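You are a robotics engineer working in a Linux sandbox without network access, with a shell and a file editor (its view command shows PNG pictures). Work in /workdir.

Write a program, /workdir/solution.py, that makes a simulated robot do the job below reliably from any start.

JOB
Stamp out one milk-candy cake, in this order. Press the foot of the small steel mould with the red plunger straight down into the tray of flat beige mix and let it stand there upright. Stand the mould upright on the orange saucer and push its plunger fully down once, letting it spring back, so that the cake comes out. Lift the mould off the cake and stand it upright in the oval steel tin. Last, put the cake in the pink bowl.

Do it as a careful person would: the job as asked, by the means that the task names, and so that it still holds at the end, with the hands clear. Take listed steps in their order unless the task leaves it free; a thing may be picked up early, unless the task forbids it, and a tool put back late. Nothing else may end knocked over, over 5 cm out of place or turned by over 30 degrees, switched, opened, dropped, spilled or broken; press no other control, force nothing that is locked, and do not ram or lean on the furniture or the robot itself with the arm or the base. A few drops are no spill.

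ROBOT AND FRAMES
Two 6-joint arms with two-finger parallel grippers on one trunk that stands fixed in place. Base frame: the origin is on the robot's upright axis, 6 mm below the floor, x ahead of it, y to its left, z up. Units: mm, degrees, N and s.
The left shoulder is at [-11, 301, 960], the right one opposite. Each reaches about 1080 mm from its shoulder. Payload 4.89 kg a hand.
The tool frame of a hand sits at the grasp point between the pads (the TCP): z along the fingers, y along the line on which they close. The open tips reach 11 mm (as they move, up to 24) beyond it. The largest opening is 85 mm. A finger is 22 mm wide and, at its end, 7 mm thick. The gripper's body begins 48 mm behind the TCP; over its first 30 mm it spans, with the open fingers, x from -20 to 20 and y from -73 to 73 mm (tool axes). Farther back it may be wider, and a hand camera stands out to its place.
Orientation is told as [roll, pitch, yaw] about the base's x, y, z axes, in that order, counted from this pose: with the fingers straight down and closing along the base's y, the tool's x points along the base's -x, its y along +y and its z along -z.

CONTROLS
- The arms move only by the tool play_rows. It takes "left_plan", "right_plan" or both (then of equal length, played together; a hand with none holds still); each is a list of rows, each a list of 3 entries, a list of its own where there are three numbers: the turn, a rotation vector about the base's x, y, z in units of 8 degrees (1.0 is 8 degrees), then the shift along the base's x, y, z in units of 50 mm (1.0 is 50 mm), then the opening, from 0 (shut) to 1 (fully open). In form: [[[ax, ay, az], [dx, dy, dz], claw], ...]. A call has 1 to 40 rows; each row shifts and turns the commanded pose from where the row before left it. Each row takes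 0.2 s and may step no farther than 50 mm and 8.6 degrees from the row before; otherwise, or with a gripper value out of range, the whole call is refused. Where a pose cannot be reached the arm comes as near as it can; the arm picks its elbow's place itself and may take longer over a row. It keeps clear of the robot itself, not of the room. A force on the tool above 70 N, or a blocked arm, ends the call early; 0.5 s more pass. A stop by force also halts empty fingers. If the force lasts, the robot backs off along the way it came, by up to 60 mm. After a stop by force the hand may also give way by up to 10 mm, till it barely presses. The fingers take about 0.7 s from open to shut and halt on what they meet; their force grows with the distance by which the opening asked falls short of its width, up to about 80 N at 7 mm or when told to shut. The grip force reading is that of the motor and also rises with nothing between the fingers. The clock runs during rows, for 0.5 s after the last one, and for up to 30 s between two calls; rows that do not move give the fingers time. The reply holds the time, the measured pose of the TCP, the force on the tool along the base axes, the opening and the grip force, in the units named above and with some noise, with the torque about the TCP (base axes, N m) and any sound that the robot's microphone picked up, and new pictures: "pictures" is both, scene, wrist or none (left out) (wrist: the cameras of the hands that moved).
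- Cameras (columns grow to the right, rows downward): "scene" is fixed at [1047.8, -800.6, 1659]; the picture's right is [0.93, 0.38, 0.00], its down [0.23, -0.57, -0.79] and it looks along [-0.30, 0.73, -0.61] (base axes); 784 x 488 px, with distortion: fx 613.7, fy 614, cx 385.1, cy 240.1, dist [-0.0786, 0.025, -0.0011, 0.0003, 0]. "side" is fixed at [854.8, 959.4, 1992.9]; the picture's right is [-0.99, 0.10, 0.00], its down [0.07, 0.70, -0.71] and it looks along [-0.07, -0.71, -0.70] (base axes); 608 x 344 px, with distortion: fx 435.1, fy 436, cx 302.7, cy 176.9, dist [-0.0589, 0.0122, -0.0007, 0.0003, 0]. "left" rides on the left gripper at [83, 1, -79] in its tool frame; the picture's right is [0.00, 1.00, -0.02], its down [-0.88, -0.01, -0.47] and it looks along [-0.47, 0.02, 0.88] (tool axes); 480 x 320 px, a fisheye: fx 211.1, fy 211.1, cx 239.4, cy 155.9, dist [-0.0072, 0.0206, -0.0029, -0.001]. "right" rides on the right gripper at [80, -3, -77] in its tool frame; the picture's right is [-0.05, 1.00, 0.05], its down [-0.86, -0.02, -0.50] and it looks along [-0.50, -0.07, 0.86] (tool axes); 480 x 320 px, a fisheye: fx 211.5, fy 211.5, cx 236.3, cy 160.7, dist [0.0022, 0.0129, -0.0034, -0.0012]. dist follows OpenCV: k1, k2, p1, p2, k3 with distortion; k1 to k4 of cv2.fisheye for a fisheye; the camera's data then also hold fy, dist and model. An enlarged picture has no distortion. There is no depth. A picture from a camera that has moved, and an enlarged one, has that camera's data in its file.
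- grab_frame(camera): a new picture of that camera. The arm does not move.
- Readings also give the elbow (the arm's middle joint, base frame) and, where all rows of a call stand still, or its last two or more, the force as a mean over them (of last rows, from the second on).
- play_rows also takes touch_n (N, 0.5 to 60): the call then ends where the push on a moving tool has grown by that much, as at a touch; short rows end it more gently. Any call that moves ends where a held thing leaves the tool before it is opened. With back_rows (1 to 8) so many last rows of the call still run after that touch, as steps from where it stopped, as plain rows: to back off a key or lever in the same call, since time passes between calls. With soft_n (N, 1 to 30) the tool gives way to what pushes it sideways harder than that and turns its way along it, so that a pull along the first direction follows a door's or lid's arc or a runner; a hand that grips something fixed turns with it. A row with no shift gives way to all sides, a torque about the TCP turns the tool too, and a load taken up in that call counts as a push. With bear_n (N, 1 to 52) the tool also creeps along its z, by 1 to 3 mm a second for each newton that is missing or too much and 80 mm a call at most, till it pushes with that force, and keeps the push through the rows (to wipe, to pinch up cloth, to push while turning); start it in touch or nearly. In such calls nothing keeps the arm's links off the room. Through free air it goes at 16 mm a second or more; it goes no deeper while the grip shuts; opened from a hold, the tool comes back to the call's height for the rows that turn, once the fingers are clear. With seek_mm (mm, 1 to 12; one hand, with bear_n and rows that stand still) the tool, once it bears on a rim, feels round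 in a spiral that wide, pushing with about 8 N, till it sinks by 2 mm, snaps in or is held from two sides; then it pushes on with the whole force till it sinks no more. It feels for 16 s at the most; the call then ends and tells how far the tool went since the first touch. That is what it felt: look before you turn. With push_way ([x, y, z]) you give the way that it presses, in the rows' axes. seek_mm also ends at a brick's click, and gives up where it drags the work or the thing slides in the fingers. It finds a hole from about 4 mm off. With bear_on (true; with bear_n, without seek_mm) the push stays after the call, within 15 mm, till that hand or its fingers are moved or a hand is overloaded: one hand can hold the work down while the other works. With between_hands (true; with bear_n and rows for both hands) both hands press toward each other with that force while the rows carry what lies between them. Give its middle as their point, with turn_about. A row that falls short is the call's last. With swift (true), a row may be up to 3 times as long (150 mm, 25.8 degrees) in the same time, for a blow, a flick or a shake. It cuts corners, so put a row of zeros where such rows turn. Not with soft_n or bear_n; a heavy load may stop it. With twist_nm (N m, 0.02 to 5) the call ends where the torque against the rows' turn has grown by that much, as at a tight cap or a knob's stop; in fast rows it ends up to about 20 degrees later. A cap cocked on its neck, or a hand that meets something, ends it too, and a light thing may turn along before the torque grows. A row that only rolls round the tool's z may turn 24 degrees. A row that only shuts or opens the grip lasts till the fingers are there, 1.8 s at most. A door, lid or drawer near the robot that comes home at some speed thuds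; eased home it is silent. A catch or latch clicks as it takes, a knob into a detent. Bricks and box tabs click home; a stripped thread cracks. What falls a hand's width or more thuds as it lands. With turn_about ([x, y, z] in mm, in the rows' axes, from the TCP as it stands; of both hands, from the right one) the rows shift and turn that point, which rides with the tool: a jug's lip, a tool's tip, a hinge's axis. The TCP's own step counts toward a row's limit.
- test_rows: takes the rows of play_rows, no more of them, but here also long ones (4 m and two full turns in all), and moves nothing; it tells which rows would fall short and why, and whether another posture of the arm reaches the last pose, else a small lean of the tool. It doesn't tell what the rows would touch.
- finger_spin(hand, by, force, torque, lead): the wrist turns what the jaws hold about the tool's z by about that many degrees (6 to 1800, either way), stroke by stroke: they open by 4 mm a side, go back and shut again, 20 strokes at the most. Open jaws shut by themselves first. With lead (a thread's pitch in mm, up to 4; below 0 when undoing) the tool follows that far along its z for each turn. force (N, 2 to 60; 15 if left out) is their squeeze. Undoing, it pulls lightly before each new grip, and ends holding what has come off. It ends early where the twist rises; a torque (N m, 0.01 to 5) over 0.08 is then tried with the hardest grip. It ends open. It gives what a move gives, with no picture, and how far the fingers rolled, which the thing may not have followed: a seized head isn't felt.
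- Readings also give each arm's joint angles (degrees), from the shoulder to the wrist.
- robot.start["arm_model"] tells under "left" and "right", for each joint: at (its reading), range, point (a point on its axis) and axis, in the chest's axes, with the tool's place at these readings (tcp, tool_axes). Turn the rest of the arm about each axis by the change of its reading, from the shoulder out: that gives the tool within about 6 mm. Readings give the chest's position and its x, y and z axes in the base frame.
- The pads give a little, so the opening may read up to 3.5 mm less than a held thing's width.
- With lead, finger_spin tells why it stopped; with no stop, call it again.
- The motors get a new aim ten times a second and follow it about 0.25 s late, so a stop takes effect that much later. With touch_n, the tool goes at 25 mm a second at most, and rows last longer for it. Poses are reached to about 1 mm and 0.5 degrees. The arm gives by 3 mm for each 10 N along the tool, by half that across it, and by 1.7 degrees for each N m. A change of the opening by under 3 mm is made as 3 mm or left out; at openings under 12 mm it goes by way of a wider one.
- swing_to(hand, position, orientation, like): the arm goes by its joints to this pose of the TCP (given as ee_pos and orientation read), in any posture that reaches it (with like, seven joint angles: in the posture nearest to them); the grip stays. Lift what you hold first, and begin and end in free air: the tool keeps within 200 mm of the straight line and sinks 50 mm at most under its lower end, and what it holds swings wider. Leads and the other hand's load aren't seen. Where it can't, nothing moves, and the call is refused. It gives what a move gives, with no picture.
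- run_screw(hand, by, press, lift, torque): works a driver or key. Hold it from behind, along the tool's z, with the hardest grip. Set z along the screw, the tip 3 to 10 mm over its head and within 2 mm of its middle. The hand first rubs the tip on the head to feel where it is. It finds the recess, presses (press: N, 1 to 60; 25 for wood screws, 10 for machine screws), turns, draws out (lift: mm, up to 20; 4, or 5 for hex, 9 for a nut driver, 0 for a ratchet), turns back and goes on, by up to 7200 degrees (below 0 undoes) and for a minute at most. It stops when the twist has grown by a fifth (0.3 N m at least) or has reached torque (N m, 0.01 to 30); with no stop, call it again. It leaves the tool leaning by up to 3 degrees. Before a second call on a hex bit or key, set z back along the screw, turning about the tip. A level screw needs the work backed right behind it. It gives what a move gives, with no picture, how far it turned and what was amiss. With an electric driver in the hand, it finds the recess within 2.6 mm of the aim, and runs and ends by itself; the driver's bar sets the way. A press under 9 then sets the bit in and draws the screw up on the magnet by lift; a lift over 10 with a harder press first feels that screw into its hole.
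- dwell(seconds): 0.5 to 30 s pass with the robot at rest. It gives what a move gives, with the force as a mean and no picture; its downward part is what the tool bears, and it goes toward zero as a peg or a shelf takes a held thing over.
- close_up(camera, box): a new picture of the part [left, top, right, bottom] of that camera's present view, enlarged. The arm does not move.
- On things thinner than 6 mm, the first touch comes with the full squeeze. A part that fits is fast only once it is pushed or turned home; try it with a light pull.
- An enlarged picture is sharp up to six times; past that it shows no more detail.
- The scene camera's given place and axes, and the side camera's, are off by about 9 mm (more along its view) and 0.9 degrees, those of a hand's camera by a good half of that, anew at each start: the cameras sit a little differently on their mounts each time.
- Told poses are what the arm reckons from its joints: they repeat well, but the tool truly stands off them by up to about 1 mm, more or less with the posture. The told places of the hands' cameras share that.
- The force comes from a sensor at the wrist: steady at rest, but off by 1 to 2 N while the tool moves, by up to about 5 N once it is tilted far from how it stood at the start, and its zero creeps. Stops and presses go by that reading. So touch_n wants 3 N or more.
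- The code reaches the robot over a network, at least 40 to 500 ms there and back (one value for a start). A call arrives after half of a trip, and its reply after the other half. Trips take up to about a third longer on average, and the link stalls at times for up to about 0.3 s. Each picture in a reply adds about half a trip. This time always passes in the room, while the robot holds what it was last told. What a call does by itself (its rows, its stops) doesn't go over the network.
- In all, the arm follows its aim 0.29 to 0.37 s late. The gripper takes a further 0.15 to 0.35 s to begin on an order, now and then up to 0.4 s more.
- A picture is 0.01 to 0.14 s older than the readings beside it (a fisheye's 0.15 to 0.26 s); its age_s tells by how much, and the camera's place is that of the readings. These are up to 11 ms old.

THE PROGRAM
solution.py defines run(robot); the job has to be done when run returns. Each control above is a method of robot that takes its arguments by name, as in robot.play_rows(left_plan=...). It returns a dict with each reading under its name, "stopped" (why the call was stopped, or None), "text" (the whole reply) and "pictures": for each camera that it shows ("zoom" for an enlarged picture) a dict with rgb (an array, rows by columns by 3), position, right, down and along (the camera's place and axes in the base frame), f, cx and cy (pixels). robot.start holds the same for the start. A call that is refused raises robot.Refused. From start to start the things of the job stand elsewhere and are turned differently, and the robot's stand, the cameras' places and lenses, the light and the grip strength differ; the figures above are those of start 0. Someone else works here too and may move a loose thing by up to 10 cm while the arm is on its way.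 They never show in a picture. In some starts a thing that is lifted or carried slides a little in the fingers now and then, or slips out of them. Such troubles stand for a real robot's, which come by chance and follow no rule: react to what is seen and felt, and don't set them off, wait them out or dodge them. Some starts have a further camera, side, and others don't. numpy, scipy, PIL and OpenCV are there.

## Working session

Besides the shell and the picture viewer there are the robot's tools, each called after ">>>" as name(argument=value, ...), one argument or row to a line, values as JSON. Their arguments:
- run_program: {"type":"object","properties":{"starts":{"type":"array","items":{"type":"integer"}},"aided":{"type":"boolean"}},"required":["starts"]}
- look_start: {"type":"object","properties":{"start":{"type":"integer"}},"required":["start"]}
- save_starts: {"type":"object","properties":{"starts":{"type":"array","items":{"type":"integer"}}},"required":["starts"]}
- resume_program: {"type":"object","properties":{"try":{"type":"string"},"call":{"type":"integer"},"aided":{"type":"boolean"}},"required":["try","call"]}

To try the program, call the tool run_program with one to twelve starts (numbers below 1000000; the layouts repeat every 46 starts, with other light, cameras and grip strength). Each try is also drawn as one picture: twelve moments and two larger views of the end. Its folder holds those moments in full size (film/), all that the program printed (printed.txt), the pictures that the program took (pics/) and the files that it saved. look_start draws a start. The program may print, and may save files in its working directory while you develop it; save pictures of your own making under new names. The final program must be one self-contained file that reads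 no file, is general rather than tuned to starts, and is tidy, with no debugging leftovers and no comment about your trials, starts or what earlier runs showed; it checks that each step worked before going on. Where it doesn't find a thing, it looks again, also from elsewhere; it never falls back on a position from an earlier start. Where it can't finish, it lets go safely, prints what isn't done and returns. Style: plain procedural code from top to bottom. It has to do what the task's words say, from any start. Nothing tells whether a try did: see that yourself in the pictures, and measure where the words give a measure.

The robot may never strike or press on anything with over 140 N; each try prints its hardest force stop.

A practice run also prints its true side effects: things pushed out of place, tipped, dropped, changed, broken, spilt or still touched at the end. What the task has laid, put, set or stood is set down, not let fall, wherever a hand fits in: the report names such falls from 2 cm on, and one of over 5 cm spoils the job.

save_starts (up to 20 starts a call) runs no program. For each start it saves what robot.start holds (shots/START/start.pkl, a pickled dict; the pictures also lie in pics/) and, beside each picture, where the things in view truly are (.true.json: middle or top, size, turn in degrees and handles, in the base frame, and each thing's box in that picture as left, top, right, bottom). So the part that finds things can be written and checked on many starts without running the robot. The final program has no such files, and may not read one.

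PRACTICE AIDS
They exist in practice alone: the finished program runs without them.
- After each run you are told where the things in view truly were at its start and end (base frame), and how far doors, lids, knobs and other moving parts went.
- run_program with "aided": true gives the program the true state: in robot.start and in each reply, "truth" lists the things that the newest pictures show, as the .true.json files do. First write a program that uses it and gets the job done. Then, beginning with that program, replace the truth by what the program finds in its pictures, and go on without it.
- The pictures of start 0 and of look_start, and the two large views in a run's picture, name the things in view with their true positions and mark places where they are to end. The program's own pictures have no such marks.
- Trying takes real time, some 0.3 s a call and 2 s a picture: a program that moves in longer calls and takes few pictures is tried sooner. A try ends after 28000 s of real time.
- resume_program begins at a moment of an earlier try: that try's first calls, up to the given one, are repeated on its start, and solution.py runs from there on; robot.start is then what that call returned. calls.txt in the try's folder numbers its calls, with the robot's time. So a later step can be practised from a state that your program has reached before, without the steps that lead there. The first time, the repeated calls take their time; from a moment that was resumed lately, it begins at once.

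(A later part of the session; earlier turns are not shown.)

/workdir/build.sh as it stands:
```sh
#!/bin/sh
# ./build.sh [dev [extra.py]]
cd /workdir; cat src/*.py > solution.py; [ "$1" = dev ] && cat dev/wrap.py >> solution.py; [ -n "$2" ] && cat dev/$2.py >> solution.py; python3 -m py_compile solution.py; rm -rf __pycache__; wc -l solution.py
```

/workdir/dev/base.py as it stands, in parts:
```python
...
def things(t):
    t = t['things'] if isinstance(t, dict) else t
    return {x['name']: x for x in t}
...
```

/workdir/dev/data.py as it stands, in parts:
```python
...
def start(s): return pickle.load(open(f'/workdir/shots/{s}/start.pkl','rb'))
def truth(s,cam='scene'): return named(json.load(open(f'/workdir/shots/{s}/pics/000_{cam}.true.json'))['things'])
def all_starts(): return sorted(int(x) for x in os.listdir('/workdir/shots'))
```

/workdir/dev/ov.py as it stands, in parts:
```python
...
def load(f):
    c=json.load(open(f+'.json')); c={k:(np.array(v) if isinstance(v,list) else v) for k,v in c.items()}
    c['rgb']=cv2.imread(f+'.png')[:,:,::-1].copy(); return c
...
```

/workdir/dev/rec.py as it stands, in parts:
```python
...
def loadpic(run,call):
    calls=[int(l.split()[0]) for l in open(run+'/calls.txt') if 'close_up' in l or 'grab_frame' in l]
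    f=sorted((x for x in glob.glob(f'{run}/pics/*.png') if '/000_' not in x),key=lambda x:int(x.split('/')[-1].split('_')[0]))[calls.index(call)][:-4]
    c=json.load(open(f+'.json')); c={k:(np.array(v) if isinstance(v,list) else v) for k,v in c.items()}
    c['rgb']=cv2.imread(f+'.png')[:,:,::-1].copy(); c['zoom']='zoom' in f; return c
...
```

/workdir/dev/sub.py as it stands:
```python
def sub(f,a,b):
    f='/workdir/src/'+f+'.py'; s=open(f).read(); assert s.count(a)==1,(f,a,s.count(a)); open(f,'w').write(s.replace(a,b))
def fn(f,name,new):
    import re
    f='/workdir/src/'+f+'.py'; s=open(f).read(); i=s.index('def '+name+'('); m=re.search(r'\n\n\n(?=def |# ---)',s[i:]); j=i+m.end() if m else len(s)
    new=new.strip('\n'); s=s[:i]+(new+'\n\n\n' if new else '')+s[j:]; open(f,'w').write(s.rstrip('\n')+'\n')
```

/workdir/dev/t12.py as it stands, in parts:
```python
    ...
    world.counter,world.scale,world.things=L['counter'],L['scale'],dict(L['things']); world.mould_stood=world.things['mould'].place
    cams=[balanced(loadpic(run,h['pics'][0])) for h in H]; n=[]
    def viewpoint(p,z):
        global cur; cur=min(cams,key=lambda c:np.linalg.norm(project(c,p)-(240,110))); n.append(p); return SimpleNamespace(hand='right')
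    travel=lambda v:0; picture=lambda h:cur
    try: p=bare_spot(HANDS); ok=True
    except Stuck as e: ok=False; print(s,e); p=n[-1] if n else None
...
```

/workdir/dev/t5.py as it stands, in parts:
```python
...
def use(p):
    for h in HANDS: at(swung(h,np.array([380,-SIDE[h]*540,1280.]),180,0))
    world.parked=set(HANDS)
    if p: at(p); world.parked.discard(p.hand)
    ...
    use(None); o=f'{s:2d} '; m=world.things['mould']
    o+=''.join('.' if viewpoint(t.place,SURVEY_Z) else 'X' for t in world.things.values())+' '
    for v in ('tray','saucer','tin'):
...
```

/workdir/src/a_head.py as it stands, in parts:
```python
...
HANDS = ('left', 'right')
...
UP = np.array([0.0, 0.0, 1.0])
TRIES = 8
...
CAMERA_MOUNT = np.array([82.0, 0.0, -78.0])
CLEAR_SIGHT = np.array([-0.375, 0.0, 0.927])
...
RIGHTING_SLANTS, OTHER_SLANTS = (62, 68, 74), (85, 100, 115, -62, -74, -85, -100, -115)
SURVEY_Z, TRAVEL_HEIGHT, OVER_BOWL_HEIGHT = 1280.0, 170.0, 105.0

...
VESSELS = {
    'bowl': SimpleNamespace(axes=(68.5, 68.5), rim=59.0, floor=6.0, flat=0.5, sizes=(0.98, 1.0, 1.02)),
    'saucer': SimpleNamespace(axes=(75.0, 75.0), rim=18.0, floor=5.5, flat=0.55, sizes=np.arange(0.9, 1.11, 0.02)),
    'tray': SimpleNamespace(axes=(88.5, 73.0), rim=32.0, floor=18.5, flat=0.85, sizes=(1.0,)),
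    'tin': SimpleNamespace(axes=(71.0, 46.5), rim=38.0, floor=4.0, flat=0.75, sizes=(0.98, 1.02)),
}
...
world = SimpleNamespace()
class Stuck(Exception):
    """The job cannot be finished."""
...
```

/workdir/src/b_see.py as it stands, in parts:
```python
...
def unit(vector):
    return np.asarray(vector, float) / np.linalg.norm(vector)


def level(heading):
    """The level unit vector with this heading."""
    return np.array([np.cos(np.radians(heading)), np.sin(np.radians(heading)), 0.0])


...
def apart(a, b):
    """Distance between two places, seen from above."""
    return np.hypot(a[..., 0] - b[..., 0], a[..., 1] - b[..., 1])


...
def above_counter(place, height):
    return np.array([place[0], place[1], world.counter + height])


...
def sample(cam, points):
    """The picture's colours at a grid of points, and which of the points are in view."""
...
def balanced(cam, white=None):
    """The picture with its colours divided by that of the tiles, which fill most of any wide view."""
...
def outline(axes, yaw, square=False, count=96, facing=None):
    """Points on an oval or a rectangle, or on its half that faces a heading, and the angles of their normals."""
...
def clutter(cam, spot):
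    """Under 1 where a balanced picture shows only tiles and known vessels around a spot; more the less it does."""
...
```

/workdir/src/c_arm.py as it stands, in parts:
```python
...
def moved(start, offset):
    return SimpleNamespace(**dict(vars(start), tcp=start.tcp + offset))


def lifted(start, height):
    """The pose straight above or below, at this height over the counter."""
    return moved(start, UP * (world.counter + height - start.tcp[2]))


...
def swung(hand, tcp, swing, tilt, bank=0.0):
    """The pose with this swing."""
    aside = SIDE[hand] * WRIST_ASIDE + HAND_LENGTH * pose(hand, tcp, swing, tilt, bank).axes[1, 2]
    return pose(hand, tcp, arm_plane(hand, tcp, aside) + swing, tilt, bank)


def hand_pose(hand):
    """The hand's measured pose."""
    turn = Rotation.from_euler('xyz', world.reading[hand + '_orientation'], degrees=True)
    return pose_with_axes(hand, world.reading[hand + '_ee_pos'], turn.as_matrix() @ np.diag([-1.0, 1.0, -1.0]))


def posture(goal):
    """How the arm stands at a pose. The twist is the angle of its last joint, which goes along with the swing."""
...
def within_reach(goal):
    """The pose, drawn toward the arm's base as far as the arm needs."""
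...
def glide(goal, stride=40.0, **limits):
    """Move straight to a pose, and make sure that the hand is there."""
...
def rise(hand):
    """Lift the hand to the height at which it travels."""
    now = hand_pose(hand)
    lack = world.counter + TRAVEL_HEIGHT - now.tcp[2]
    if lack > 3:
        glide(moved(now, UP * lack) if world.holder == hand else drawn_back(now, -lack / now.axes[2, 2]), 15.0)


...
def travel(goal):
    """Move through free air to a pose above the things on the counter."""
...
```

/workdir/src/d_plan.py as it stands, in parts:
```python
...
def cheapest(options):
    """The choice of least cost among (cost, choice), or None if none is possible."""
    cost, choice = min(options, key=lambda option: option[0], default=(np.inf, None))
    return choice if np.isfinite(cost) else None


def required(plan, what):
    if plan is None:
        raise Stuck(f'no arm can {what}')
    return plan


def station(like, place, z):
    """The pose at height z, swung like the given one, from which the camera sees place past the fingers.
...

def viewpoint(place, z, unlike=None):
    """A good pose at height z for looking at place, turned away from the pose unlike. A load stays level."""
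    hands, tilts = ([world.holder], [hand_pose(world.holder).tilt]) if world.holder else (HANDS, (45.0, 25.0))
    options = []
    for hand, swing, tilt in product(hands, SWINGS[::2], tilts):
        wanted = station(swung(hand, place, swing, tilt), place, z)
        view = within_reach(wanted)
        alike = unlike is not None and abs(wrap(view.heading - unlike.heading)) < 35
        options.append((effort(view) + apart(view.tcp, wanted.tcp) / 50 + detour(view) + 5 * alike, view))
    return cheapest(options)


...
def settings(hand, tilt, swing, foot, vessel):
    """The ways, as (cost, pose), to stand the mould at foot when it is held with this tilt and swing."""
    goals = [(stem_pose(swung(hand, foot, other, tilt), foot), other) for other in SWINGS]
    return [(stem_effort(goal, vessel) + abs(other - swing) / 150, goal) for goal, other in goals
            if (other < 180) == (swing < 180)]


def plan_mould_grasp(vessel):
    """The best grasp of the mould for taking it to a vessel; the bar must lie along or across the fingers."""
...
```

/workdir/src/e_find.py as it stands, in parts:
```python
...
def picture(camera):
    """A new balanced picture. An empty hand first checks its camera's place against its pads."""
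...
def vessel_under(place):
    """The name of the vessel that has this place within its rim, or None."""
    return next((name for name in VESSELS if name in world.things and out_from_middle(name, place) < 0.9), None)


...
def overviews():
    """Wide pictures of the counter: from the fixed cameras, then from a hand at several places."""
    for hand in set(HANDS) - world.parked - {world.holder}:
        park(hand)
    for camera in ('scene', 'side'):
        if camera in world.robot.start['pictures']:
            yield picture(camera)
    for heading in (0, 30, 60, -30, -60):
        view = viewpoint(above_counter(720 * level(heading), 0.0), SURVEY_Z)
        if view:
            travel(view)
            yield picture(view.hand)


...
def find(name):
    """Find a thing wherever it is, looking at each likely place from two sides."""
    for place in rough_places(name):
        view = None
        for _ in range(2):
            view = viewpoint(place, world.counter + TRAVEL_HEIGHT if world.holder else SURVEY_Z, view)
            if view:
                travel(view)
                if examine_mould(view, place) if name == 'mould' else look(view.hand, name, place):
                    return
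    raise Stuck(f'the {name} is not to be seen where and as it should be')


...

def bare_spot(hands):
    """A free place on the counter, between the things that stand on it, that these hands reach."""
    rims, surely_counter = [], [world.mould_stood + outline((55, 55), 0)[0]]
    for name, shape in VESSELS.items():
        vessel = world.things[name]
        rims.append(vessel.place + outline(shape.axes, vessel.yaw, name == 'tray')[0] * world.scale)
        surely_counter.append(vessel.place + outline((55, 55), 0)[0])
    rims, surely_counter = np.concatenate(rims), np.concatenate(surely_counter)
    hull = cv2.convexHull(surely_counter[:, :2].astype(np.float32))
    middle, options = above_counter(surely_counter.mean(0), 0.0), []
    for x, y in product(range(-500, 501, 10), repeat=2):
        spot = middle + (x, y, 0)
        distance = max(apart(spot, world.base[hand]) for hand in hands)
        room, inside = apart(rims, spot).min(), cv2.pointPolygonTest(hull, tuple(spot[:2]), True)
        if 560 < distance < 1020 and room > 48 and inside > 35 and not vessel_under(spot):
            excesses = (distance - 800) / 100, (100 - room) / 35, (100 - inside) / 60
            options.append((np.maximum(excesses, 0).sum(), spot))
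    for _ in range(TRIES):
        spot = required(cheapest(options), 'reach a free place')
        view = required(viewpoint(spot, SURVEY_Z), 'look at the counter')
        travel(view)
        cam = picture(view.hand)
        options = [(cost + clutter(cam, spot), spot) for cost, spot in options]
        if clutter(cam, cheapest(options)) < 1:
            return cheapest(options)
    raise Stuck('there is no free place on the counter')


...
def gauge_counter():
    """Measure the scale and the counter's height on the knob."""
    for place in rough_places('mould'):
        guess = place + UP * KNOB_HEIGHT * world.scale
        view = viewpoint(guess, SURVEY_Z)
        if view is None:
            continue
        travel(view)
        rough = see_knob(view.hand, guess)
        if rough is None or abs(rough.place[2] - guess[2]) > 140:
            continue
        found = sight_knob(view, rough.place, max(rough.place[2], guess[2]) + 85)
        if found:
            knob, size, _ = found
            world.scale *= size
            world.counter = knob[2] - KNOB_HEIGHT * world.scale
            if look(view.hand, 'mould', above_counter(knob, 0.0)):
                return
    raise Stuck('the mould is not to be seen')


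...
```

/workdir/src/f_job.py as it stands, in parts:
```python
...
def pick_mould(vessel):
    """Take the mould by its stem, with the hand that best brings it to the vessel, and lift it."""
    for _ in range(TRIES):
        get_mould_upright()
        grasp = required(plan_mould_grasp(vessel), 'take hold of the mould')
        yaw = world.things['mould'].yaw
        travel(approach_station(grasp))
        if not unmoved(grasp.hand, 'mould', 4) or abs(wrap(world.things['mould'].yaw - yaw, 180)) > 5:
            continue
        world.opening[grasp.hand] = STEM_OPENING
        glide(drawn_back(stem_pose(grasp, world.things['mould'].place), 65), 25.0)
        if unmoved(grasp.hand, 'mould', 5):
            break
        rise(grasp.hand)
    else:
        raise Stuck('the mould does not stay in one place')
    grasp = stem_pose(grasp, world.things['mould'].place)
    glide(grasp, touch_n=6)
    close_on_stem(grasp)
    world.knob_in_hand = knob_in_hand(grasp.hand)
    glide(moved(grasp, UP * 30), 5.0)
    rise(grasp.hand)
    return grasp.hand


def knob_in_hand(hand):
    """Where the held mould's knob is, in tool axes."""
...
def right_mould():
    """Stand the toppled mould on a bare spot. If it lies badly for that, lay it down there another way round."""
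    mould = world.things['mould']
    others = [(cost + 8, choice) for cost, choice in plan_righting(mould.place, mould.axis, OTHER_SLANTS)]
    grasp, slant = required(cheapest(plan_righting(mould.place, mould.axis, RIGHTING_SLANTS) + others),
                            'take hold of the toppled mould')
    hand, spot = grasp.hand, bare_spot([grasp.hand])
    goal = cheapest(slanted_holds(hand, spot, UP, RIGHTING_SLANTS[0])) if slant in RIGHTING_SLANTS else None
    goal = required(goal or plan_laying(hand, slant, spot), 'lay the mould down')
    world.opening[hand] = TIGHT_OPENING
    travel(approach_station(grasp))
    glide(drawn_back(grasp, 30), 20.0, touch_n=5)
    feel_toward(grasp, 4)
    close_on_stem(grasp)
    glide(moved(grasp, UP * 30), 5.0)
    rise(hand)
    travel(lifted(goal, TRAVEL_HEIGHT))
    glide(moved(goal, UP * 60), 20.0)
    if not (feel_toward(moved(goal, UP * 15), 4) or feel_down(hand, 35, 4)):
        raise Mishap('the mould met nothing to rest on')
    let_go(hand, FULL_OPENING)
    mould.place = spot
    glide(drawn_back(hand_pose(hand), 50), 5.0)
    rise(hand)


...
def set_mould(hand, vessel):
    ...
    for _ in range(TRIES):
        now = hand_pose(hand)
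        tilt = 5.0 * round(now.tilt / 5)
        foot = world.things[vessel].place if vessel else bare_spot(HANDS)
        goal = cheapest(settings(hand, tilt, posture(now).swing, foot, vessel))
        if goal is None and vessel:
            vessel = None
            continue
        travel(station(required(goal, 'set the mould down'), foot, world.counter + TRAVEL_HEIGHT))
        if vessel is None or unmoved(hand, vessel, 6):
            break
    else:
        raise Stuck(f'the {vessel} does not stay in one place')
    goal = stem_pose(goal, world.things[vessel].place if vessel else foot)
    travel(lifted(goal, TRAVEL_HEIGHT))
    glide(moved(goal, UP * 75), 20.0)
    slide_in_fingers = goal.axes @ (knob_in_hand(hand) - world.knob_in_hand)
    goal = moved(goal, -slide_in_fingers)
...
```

```bash
cd /workdir && cat dev/data.py | head -40; cat > dev/t13.py <<'E'
src=open('/workdir/dev/t5.py').read().split('for s in (map')[0]; exec(src)
for s in all_starts():
    d=start(s); T=truth(s); world.reading=dict(d)
    world.base={h:np.add(d['chest position'],d['arm_model'][h]['point'][0]) for h in HANDS}
    world.holder=world.held=None; world.counter=T['mould']['foot_top_z'][0]; world.scale=T['tin']['size'][0]/144
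    world.things={n:SimpleNamespace(place=above_counter(T[n]['p'],VESSELS[n].floor*world.scale if n in VESSELS else 0),yaw=T[n]['yaw'],size=1.0,upright=True) for n in('mould',*VESSELS)}
    use(None); m=world.things['mould']; pts=[]
    for v in ('tray','saucer','tin'):
        world.held=None; g=plan_mould_grasp(v); use(g); world.held='mould'
        p=cheapest(settings(g.hand,g.tilt,posture(g).swing,world.things[v].place,v))
        way=[m.place]+([within_reach(station(p,world.things[v].place,world.counter+135)).tcp] if p else [])+[world.things[v].place]
        for a,b in zip(way,way[1:]): pts+=list(np.linspace(a,b,60))
        m.place=world.things[v].place.copy()
        if p: m.yaw+=p.heading-g.heading; use(p)
    pts=np.array(pts); O={}
    for f in glob.glob(f'/workdir/shots/{s}/pics/*.true.json'):
        j=json.load(open(f))
        for t in (j if isinstance(j,list) else j['things']):
            if 'foot_top_z' in t and 'mould' not in t['name'] and t['foot_top_z'][1]-world.counter>45:
                c=np.array(t.get('centre',t.get('top')),float); O[t['name']]=(apart(pts,c).min()-max(t['size'][:2])/2-29,t['foot_top_z'][1]-world.counter)
    print(s,'; '.join(f'{n.split()[-1]} {a:.0f} h{b:.0f}' for n,(a,b) in sorted(O.items(),key=lambda x:x[1][0])[:3] if a<70),end=' | ',flush=True)
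E
python3 dev/t13.py
```

```text
import json,glob,pickle,os,numpy as np
KEY={'polvoron mould':'mould','polvoron mix':'tray','saucer':'saucer','oval flan tin':'tin','melamine bowl':'bowl','mould plunger':'knob'}
def named(lst):
    o={}
    for i,t in enumerate(lst):
        if t['name'] in KEY and KEY[t['name']] not in o:
            t=dict(t); t['p']=np.array(t.get('centre',t.get('top'))); o[KEY[t['name']]]=t
    return o
def start(s): return pickle.load(open(f'/workdir/shots/{s}/start.pkl','rb'))
def truth(s,cam='scene'): return named(json.load(open(f'/workdir/shots/{s}/pics/000_{cam}.true.json'))['things'])
def all_starts(): return sorted(int(x) for x in os.listdir('/workdir/shots'))
0  | 1 bowl 63 h52 | 2  | 3 bowl 43 h59 | 4  | 5  | 6  | 7  | 8  | 9  | 10  | 11  | 12  | 13  | 14  | 15  | 16  | 17 bowl 50 h59 | 18  | 19  | 20 bowl 30 h60 | 21 bowl 67 h52 | 22 bowl 67 h54 | 23  | 24 bowl -10 h52 | 25 bowl 70 h59 | 26  | 27  | 28 bowl 42 h60 | 29  | 30 bowl 64 h52 | 31  | 32  | 33  | 
```

```bash
cd /workdir && sed -i "s/for n,(a,b) in sorted(O.items(),key=lambda x:x\[1\]\[0\])\[:3\] if a<70/for n,(a,b) in sorted([o for o in O.items() if 'melamine' not in o[0]],key=lambda x:x[1][0])[:1]/" dev/t13.py && python3 dev/t13.py
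```

```text
0  | 1  | 2  | 3  | 4  | 5  | 6  | 7  | 8  | 9  | 10  | 11  | 12  | 13  | 14 glass 78 h76 | 15  | 16 sealer 112 h84 | 17  | 18  | 19  | 20  | 21  | 22  | 23  | 24  | 25  | 26  | 27  | 28  | 29  | 30  | 31  | 32  | 33  | 
```

```bash
cd /workdir && python3 - <<'E'
s=open('/workdir/dev/t13.py').read().split("    pts=np.array(pts)")[0].replace("for s in all_starts():","ims=[]\nfor s in all_starts():")
s+='''    pts=np.array(pts); pts[:,2]=world.counter; c=(pts.max(0)+pts.min(0))/2
    u=T['saucer']['p']-T['tin']['p']; u[2]=0; u=unit(u); v=np.cross(u,UP)
    a,b=np.meshgrid(np.arange(-560,560,4.),np.arange(330,-170,-4.)); cam=balanced(d['pictures']['scene'])
    im=np.ascontiguousarray(np.clip(sample(cam,c+a[...,None]*u+b[...,None]*v)[0]*170,0,255).astype(np.uint8)[:,:,::-1])
    cv2.polylines(im,[np.c_[((pts-c)@u+560)/4,(330-(pts-c)@v)/4].astype(np.int32)],False,(255,0,0)); cv2.putText(im,str(s),(250,115),0,0.5,(0,0,255)); ims.append(im)
while len(ims)%5: ims.append(ims[0]*0)
cv2.imwrite('/tmp/m.png',np.vstack([np.hstack(ims[i:i+5]) for i in range(0,len(ims),5)]))
'''
exec(s)
E
```

```text
(no output)
```

View /tmp/m.png

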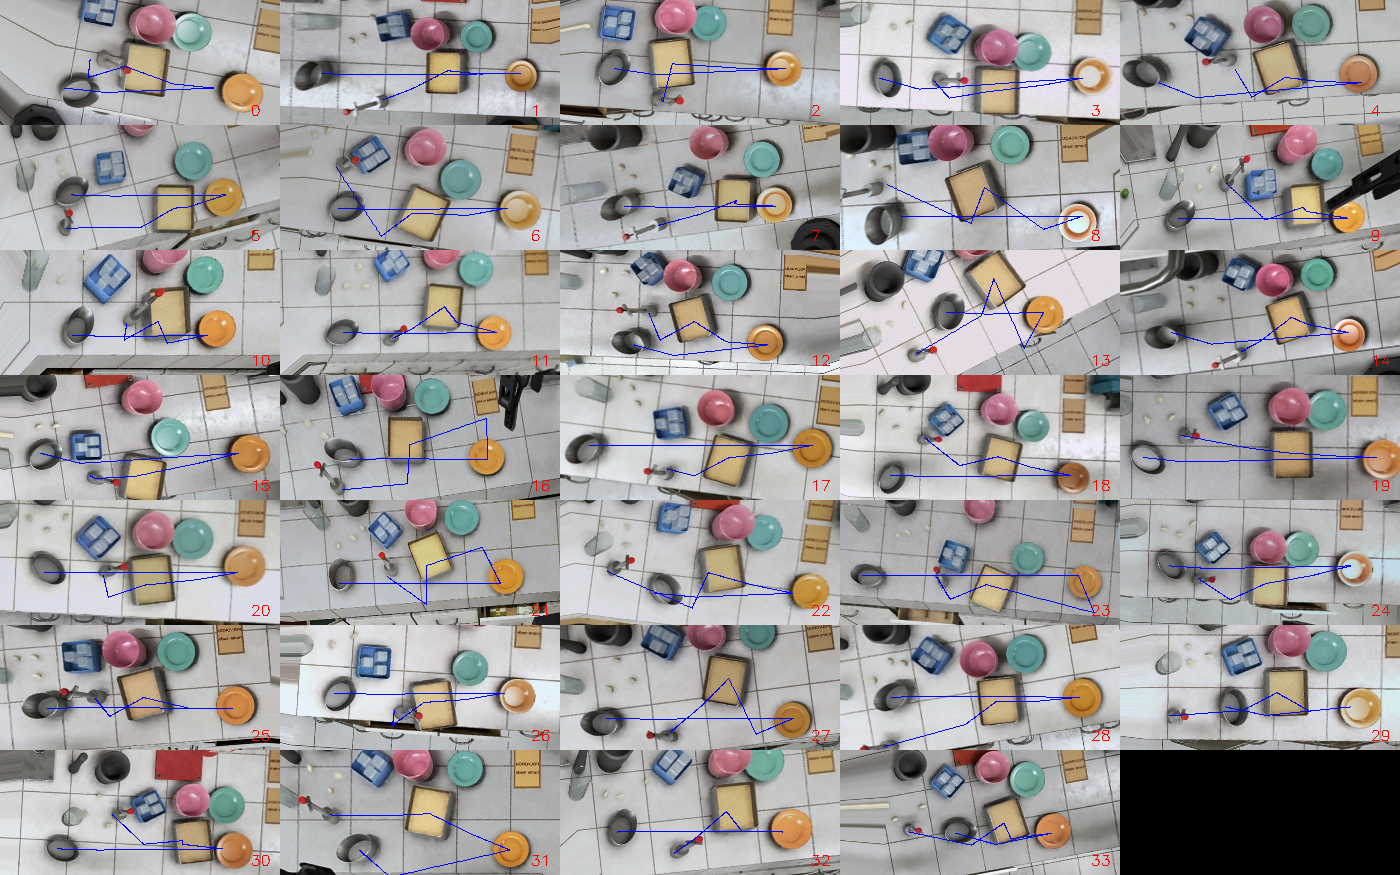

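```bash
cd /workdir && rm -rf dev/src_023 && cp -r src dev/src_023 && python3 - <<'E'
exec(open('dev/sub.py').read())
sub('a_head',"SURVEY_Z, TRAVEL_HEIGHT, OVER_BOWL_HEIGHT = 1280.0, 170.0, 105.0","SURVEY_Z, TRAVEL_HEIGHT, CARRY_HEIGHT, OVER_BOWL_HEIGHT = 1280.0, 170.0, 135.0, 105.0")
fn('d_plan','station','''def inside_counter(place):
    """How far a place lies within the part of the counter that is certain, because things stand or stood on it."""
    places = np.array([world.mould_stood] + [world.things[name].place for name in VESSELS])
    return cv2.pointPolygonTest(cv2.convexHull(places[:, :2].astype(np.float32)), tuple(place[:2]), True) + 55


def station(like, place, z):
    """The pose at height z, swung like the given one, from which the camera sees place past the fingers.

    A held mould hides much more, so the hand then stops well short of the place, on its way and over the counter.
    """
    if world.held == 'mould':
        here = hand_pose(like.hand).tcp
        stops = [np.r_[place[:2], z] - 180 * level(like.heading + aside) for aside in range(-65, 66, 13)]
        tcp = min(stops, key=lambda stop: apart(stop, here) - 3 * min(inside_counter(stop), 55))
    else:
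        camera, sight = like.axes @ CAMERA_MOUNT, like.axes @ CLEAR_SIGHT
        tcp = place - camera - sight * (place[2] - camera[2] - z) / sight[2]
    return swung(like.hand, tcp, posture(like).swing, like.tilt)
''')
sub('d_plan','''def viewpoint(place, z, unlike=None):
    """A good pose at height z for looking at place, turned away from the pose unlike. A load stays level."""
    hands, tilts = ([world.holder], [hand_pose(world.holder).tilt]) if world.holder else (HANDS, (45.0, 25.0))
    options = []
''','''def viewpoint(place, unlike=None):
    """A good pose for looking at place, turned away from the pose unlike. A load stays level and low."""
    hands, tilts, z, options = HANDS, (45.0, 25.0), SURVEY_Z, []
    if world.holder:
        hands, tilts, z = [world.holder], [hand_pose(world.holder).tilt], world.counter + TRAVEL_HEIGHT
''')
sub('e_find',"viewpoint(above_counter(720 * level(heading), 0.0), SURVEY_Z)","viewpoint(above_counter(720 * level(heading), 0.0))")
sub('e_find',"viewpoint(place, world.counter + TRAVEL_HEIGHT if world.holder else SURVEY_Z, view)","viewpoint(place, view)")
sub('e_find',"viewpoint(guess, SURVEY_Z)","viewpoint(guess)")
fn('e_find','bare_spot','''def bare_spot(hands):
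    """A free place on the counter, between the things that stand on it, that these hands reach."""
    rims, options = np.empty((0, 3)), []
    for name, shape in VESSELS.items():
        vessel = world.things[name]
        rims = np.r_[rims, vessel.place + outline(shape.axes, vessel.yaw, name == 'tray')[0] * world.scale]
    middle = above_counter(rims.mean(0), 0.0)
    for x, y in product(range(-500, 501, 10), repeat=2):
        spot = middle + (x, y, 0)
        distance = max(apart(spot, world.base[hand]) for hand in hands)
        room, inside = apart(rims, spot).min(), inside_counter(spot)
        if 560 < distance < 1020 and room > 48 and inside > 35 and not vessel_under(spot):
            excesses = (distance - 800) / 100, (100 - room) / 35, (100 - inside) / 60
            options.append((np.maximum(excesses, 0).sum(), spot))
    spot = required(cheapest(options), 'reach a free place')
    for _ in range(TRIES):
        view = required(viewpoint(spot), 'look at the counter')
        travel(view)
        cam = picture(view.hand)
        options = [(cost + clutter(cam, other), other) for cost, other in options]
        spot = cheapest(options)
        if clutter(cam, spot) < 1:
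            return spot
    raise Stuck('there is no free place on the counter')
''')
sub('f_job','''    world.knob_in_hand = knob_in_hand(grasp.hand)
    glide(moved(grasp, UP * 30), 5.0)
    rise(grasp.hand)
''','''    world.knob_in_hand = knob_in_hand(grasp.hand)
    glide(moved(grasp, UP * 30), 5.0)
    glide(lifted(grasp, CARRY_HEIGHT), 15.0)
''')
sub('f_job',"foot, world.counter + TRAVEL_HEIGHT))\n        if vessel is None","foot, world.counter + CARRY_HEIGHT))\n        if vessel is None")
sub('f_job','''    travel(lifted(goal, TRAVEL_HEIGHT))
    glide(moved(goal, UP * 75), 20.0)
''','''    travel(lifted(goal, CARRY_HEIGHT))
''')
s=open('dev/t12.py').read()
s=s.replace("cams=[balanced(loadpic(run,h['pics'][0])) for h in H]; n=[]","""cams=[]; n=[]
    for h in [L for L in Ls if L['holder'] and L['name'] in ('tray','saucer','tin') and L['pose'].tcp[2]-L['counter']>120]:
        try: cams.append(balanced(loadpic(run,h['pics'][0])))
        except IndexError: pass
    if not cams: continue""").replace("def viewpoint(p,z)","def viewpoint(p)").replace("(240,110)","(240,100)")
open('dev/t14.py','w').write(s)
E
python3 dev/t14.py
```

```text
114 no arm can reach a free place
111 no arm can reach a free place
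107 there is no free place on the counter
29 there is no free place on the counter
10 there is no free place on the counter
69 no arm can reach a free place
67 no arm can reach a free place
62 no arm can reach a free place
54 there is no free place on the counter
46 there is no free place on the counter
31 there is no free place on the counter
3 there is no free place on the counter
```

View /tmp/m.png

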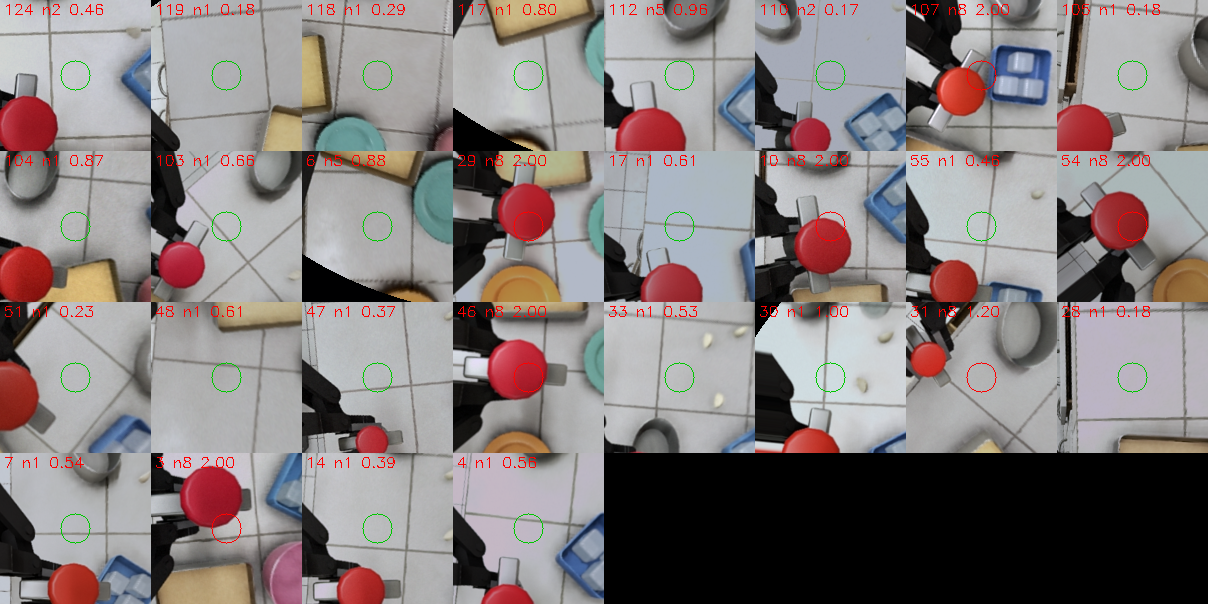

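```bash
cd /workdir && python3 - <<'E'
exec(open('dev/sub.py').read())
sub('e_find',"""    for _ in range(TRIES):
        view = required(viewpoint(spot), 'look at the counter')""","""    for limit in np.linspace(1.0, 1.6, TRIES):
        view = required(viewpoint(spot), 'look at the counter')""")
sub('e_find',"clutter(cam, spot) < 1:","clutter(cam, spot) < limit:")
E
sed -i 's/viewpoint(t.place,SURVEY_Z)/viewpoint(t.place)/' dev/t5.py; grep NONE /tmp/t5.txt | cut -c1-140; grep -n "viewpoint(" src/*.py; ./build.sh dev
```

```text
17 ..... r-81/45/582>r-32/45/618 | l21/45/608>l20/45/564 | P l20/45/587 | l20/45/564>NONE | C l87/35/712 w37>l14/38/812 off 8 fall 12 2+8s
20 ..... r-25/45/597>r-26/45/657 | l26/45/598>l26/45/590 | P l26/45/616 | l26/45/590>NONE | C l-62/25/662 w35>l-14/25/806 off 4 fall 2 2+8s
src/d_plan.py:86:def viewpoint(place, unlike=None):
src/e_find.py:154:        view = viewpoint(above_counter(720 * level(heading), 0.0))
src/e_find.py:179:            view = viewpoint(place, view)
src/e_find.py:213:        view = required(viewpoint(spot), 'look at the counter')
src/e_find.py:243:        view = viewpoint(guess)
1582 solution.py
```

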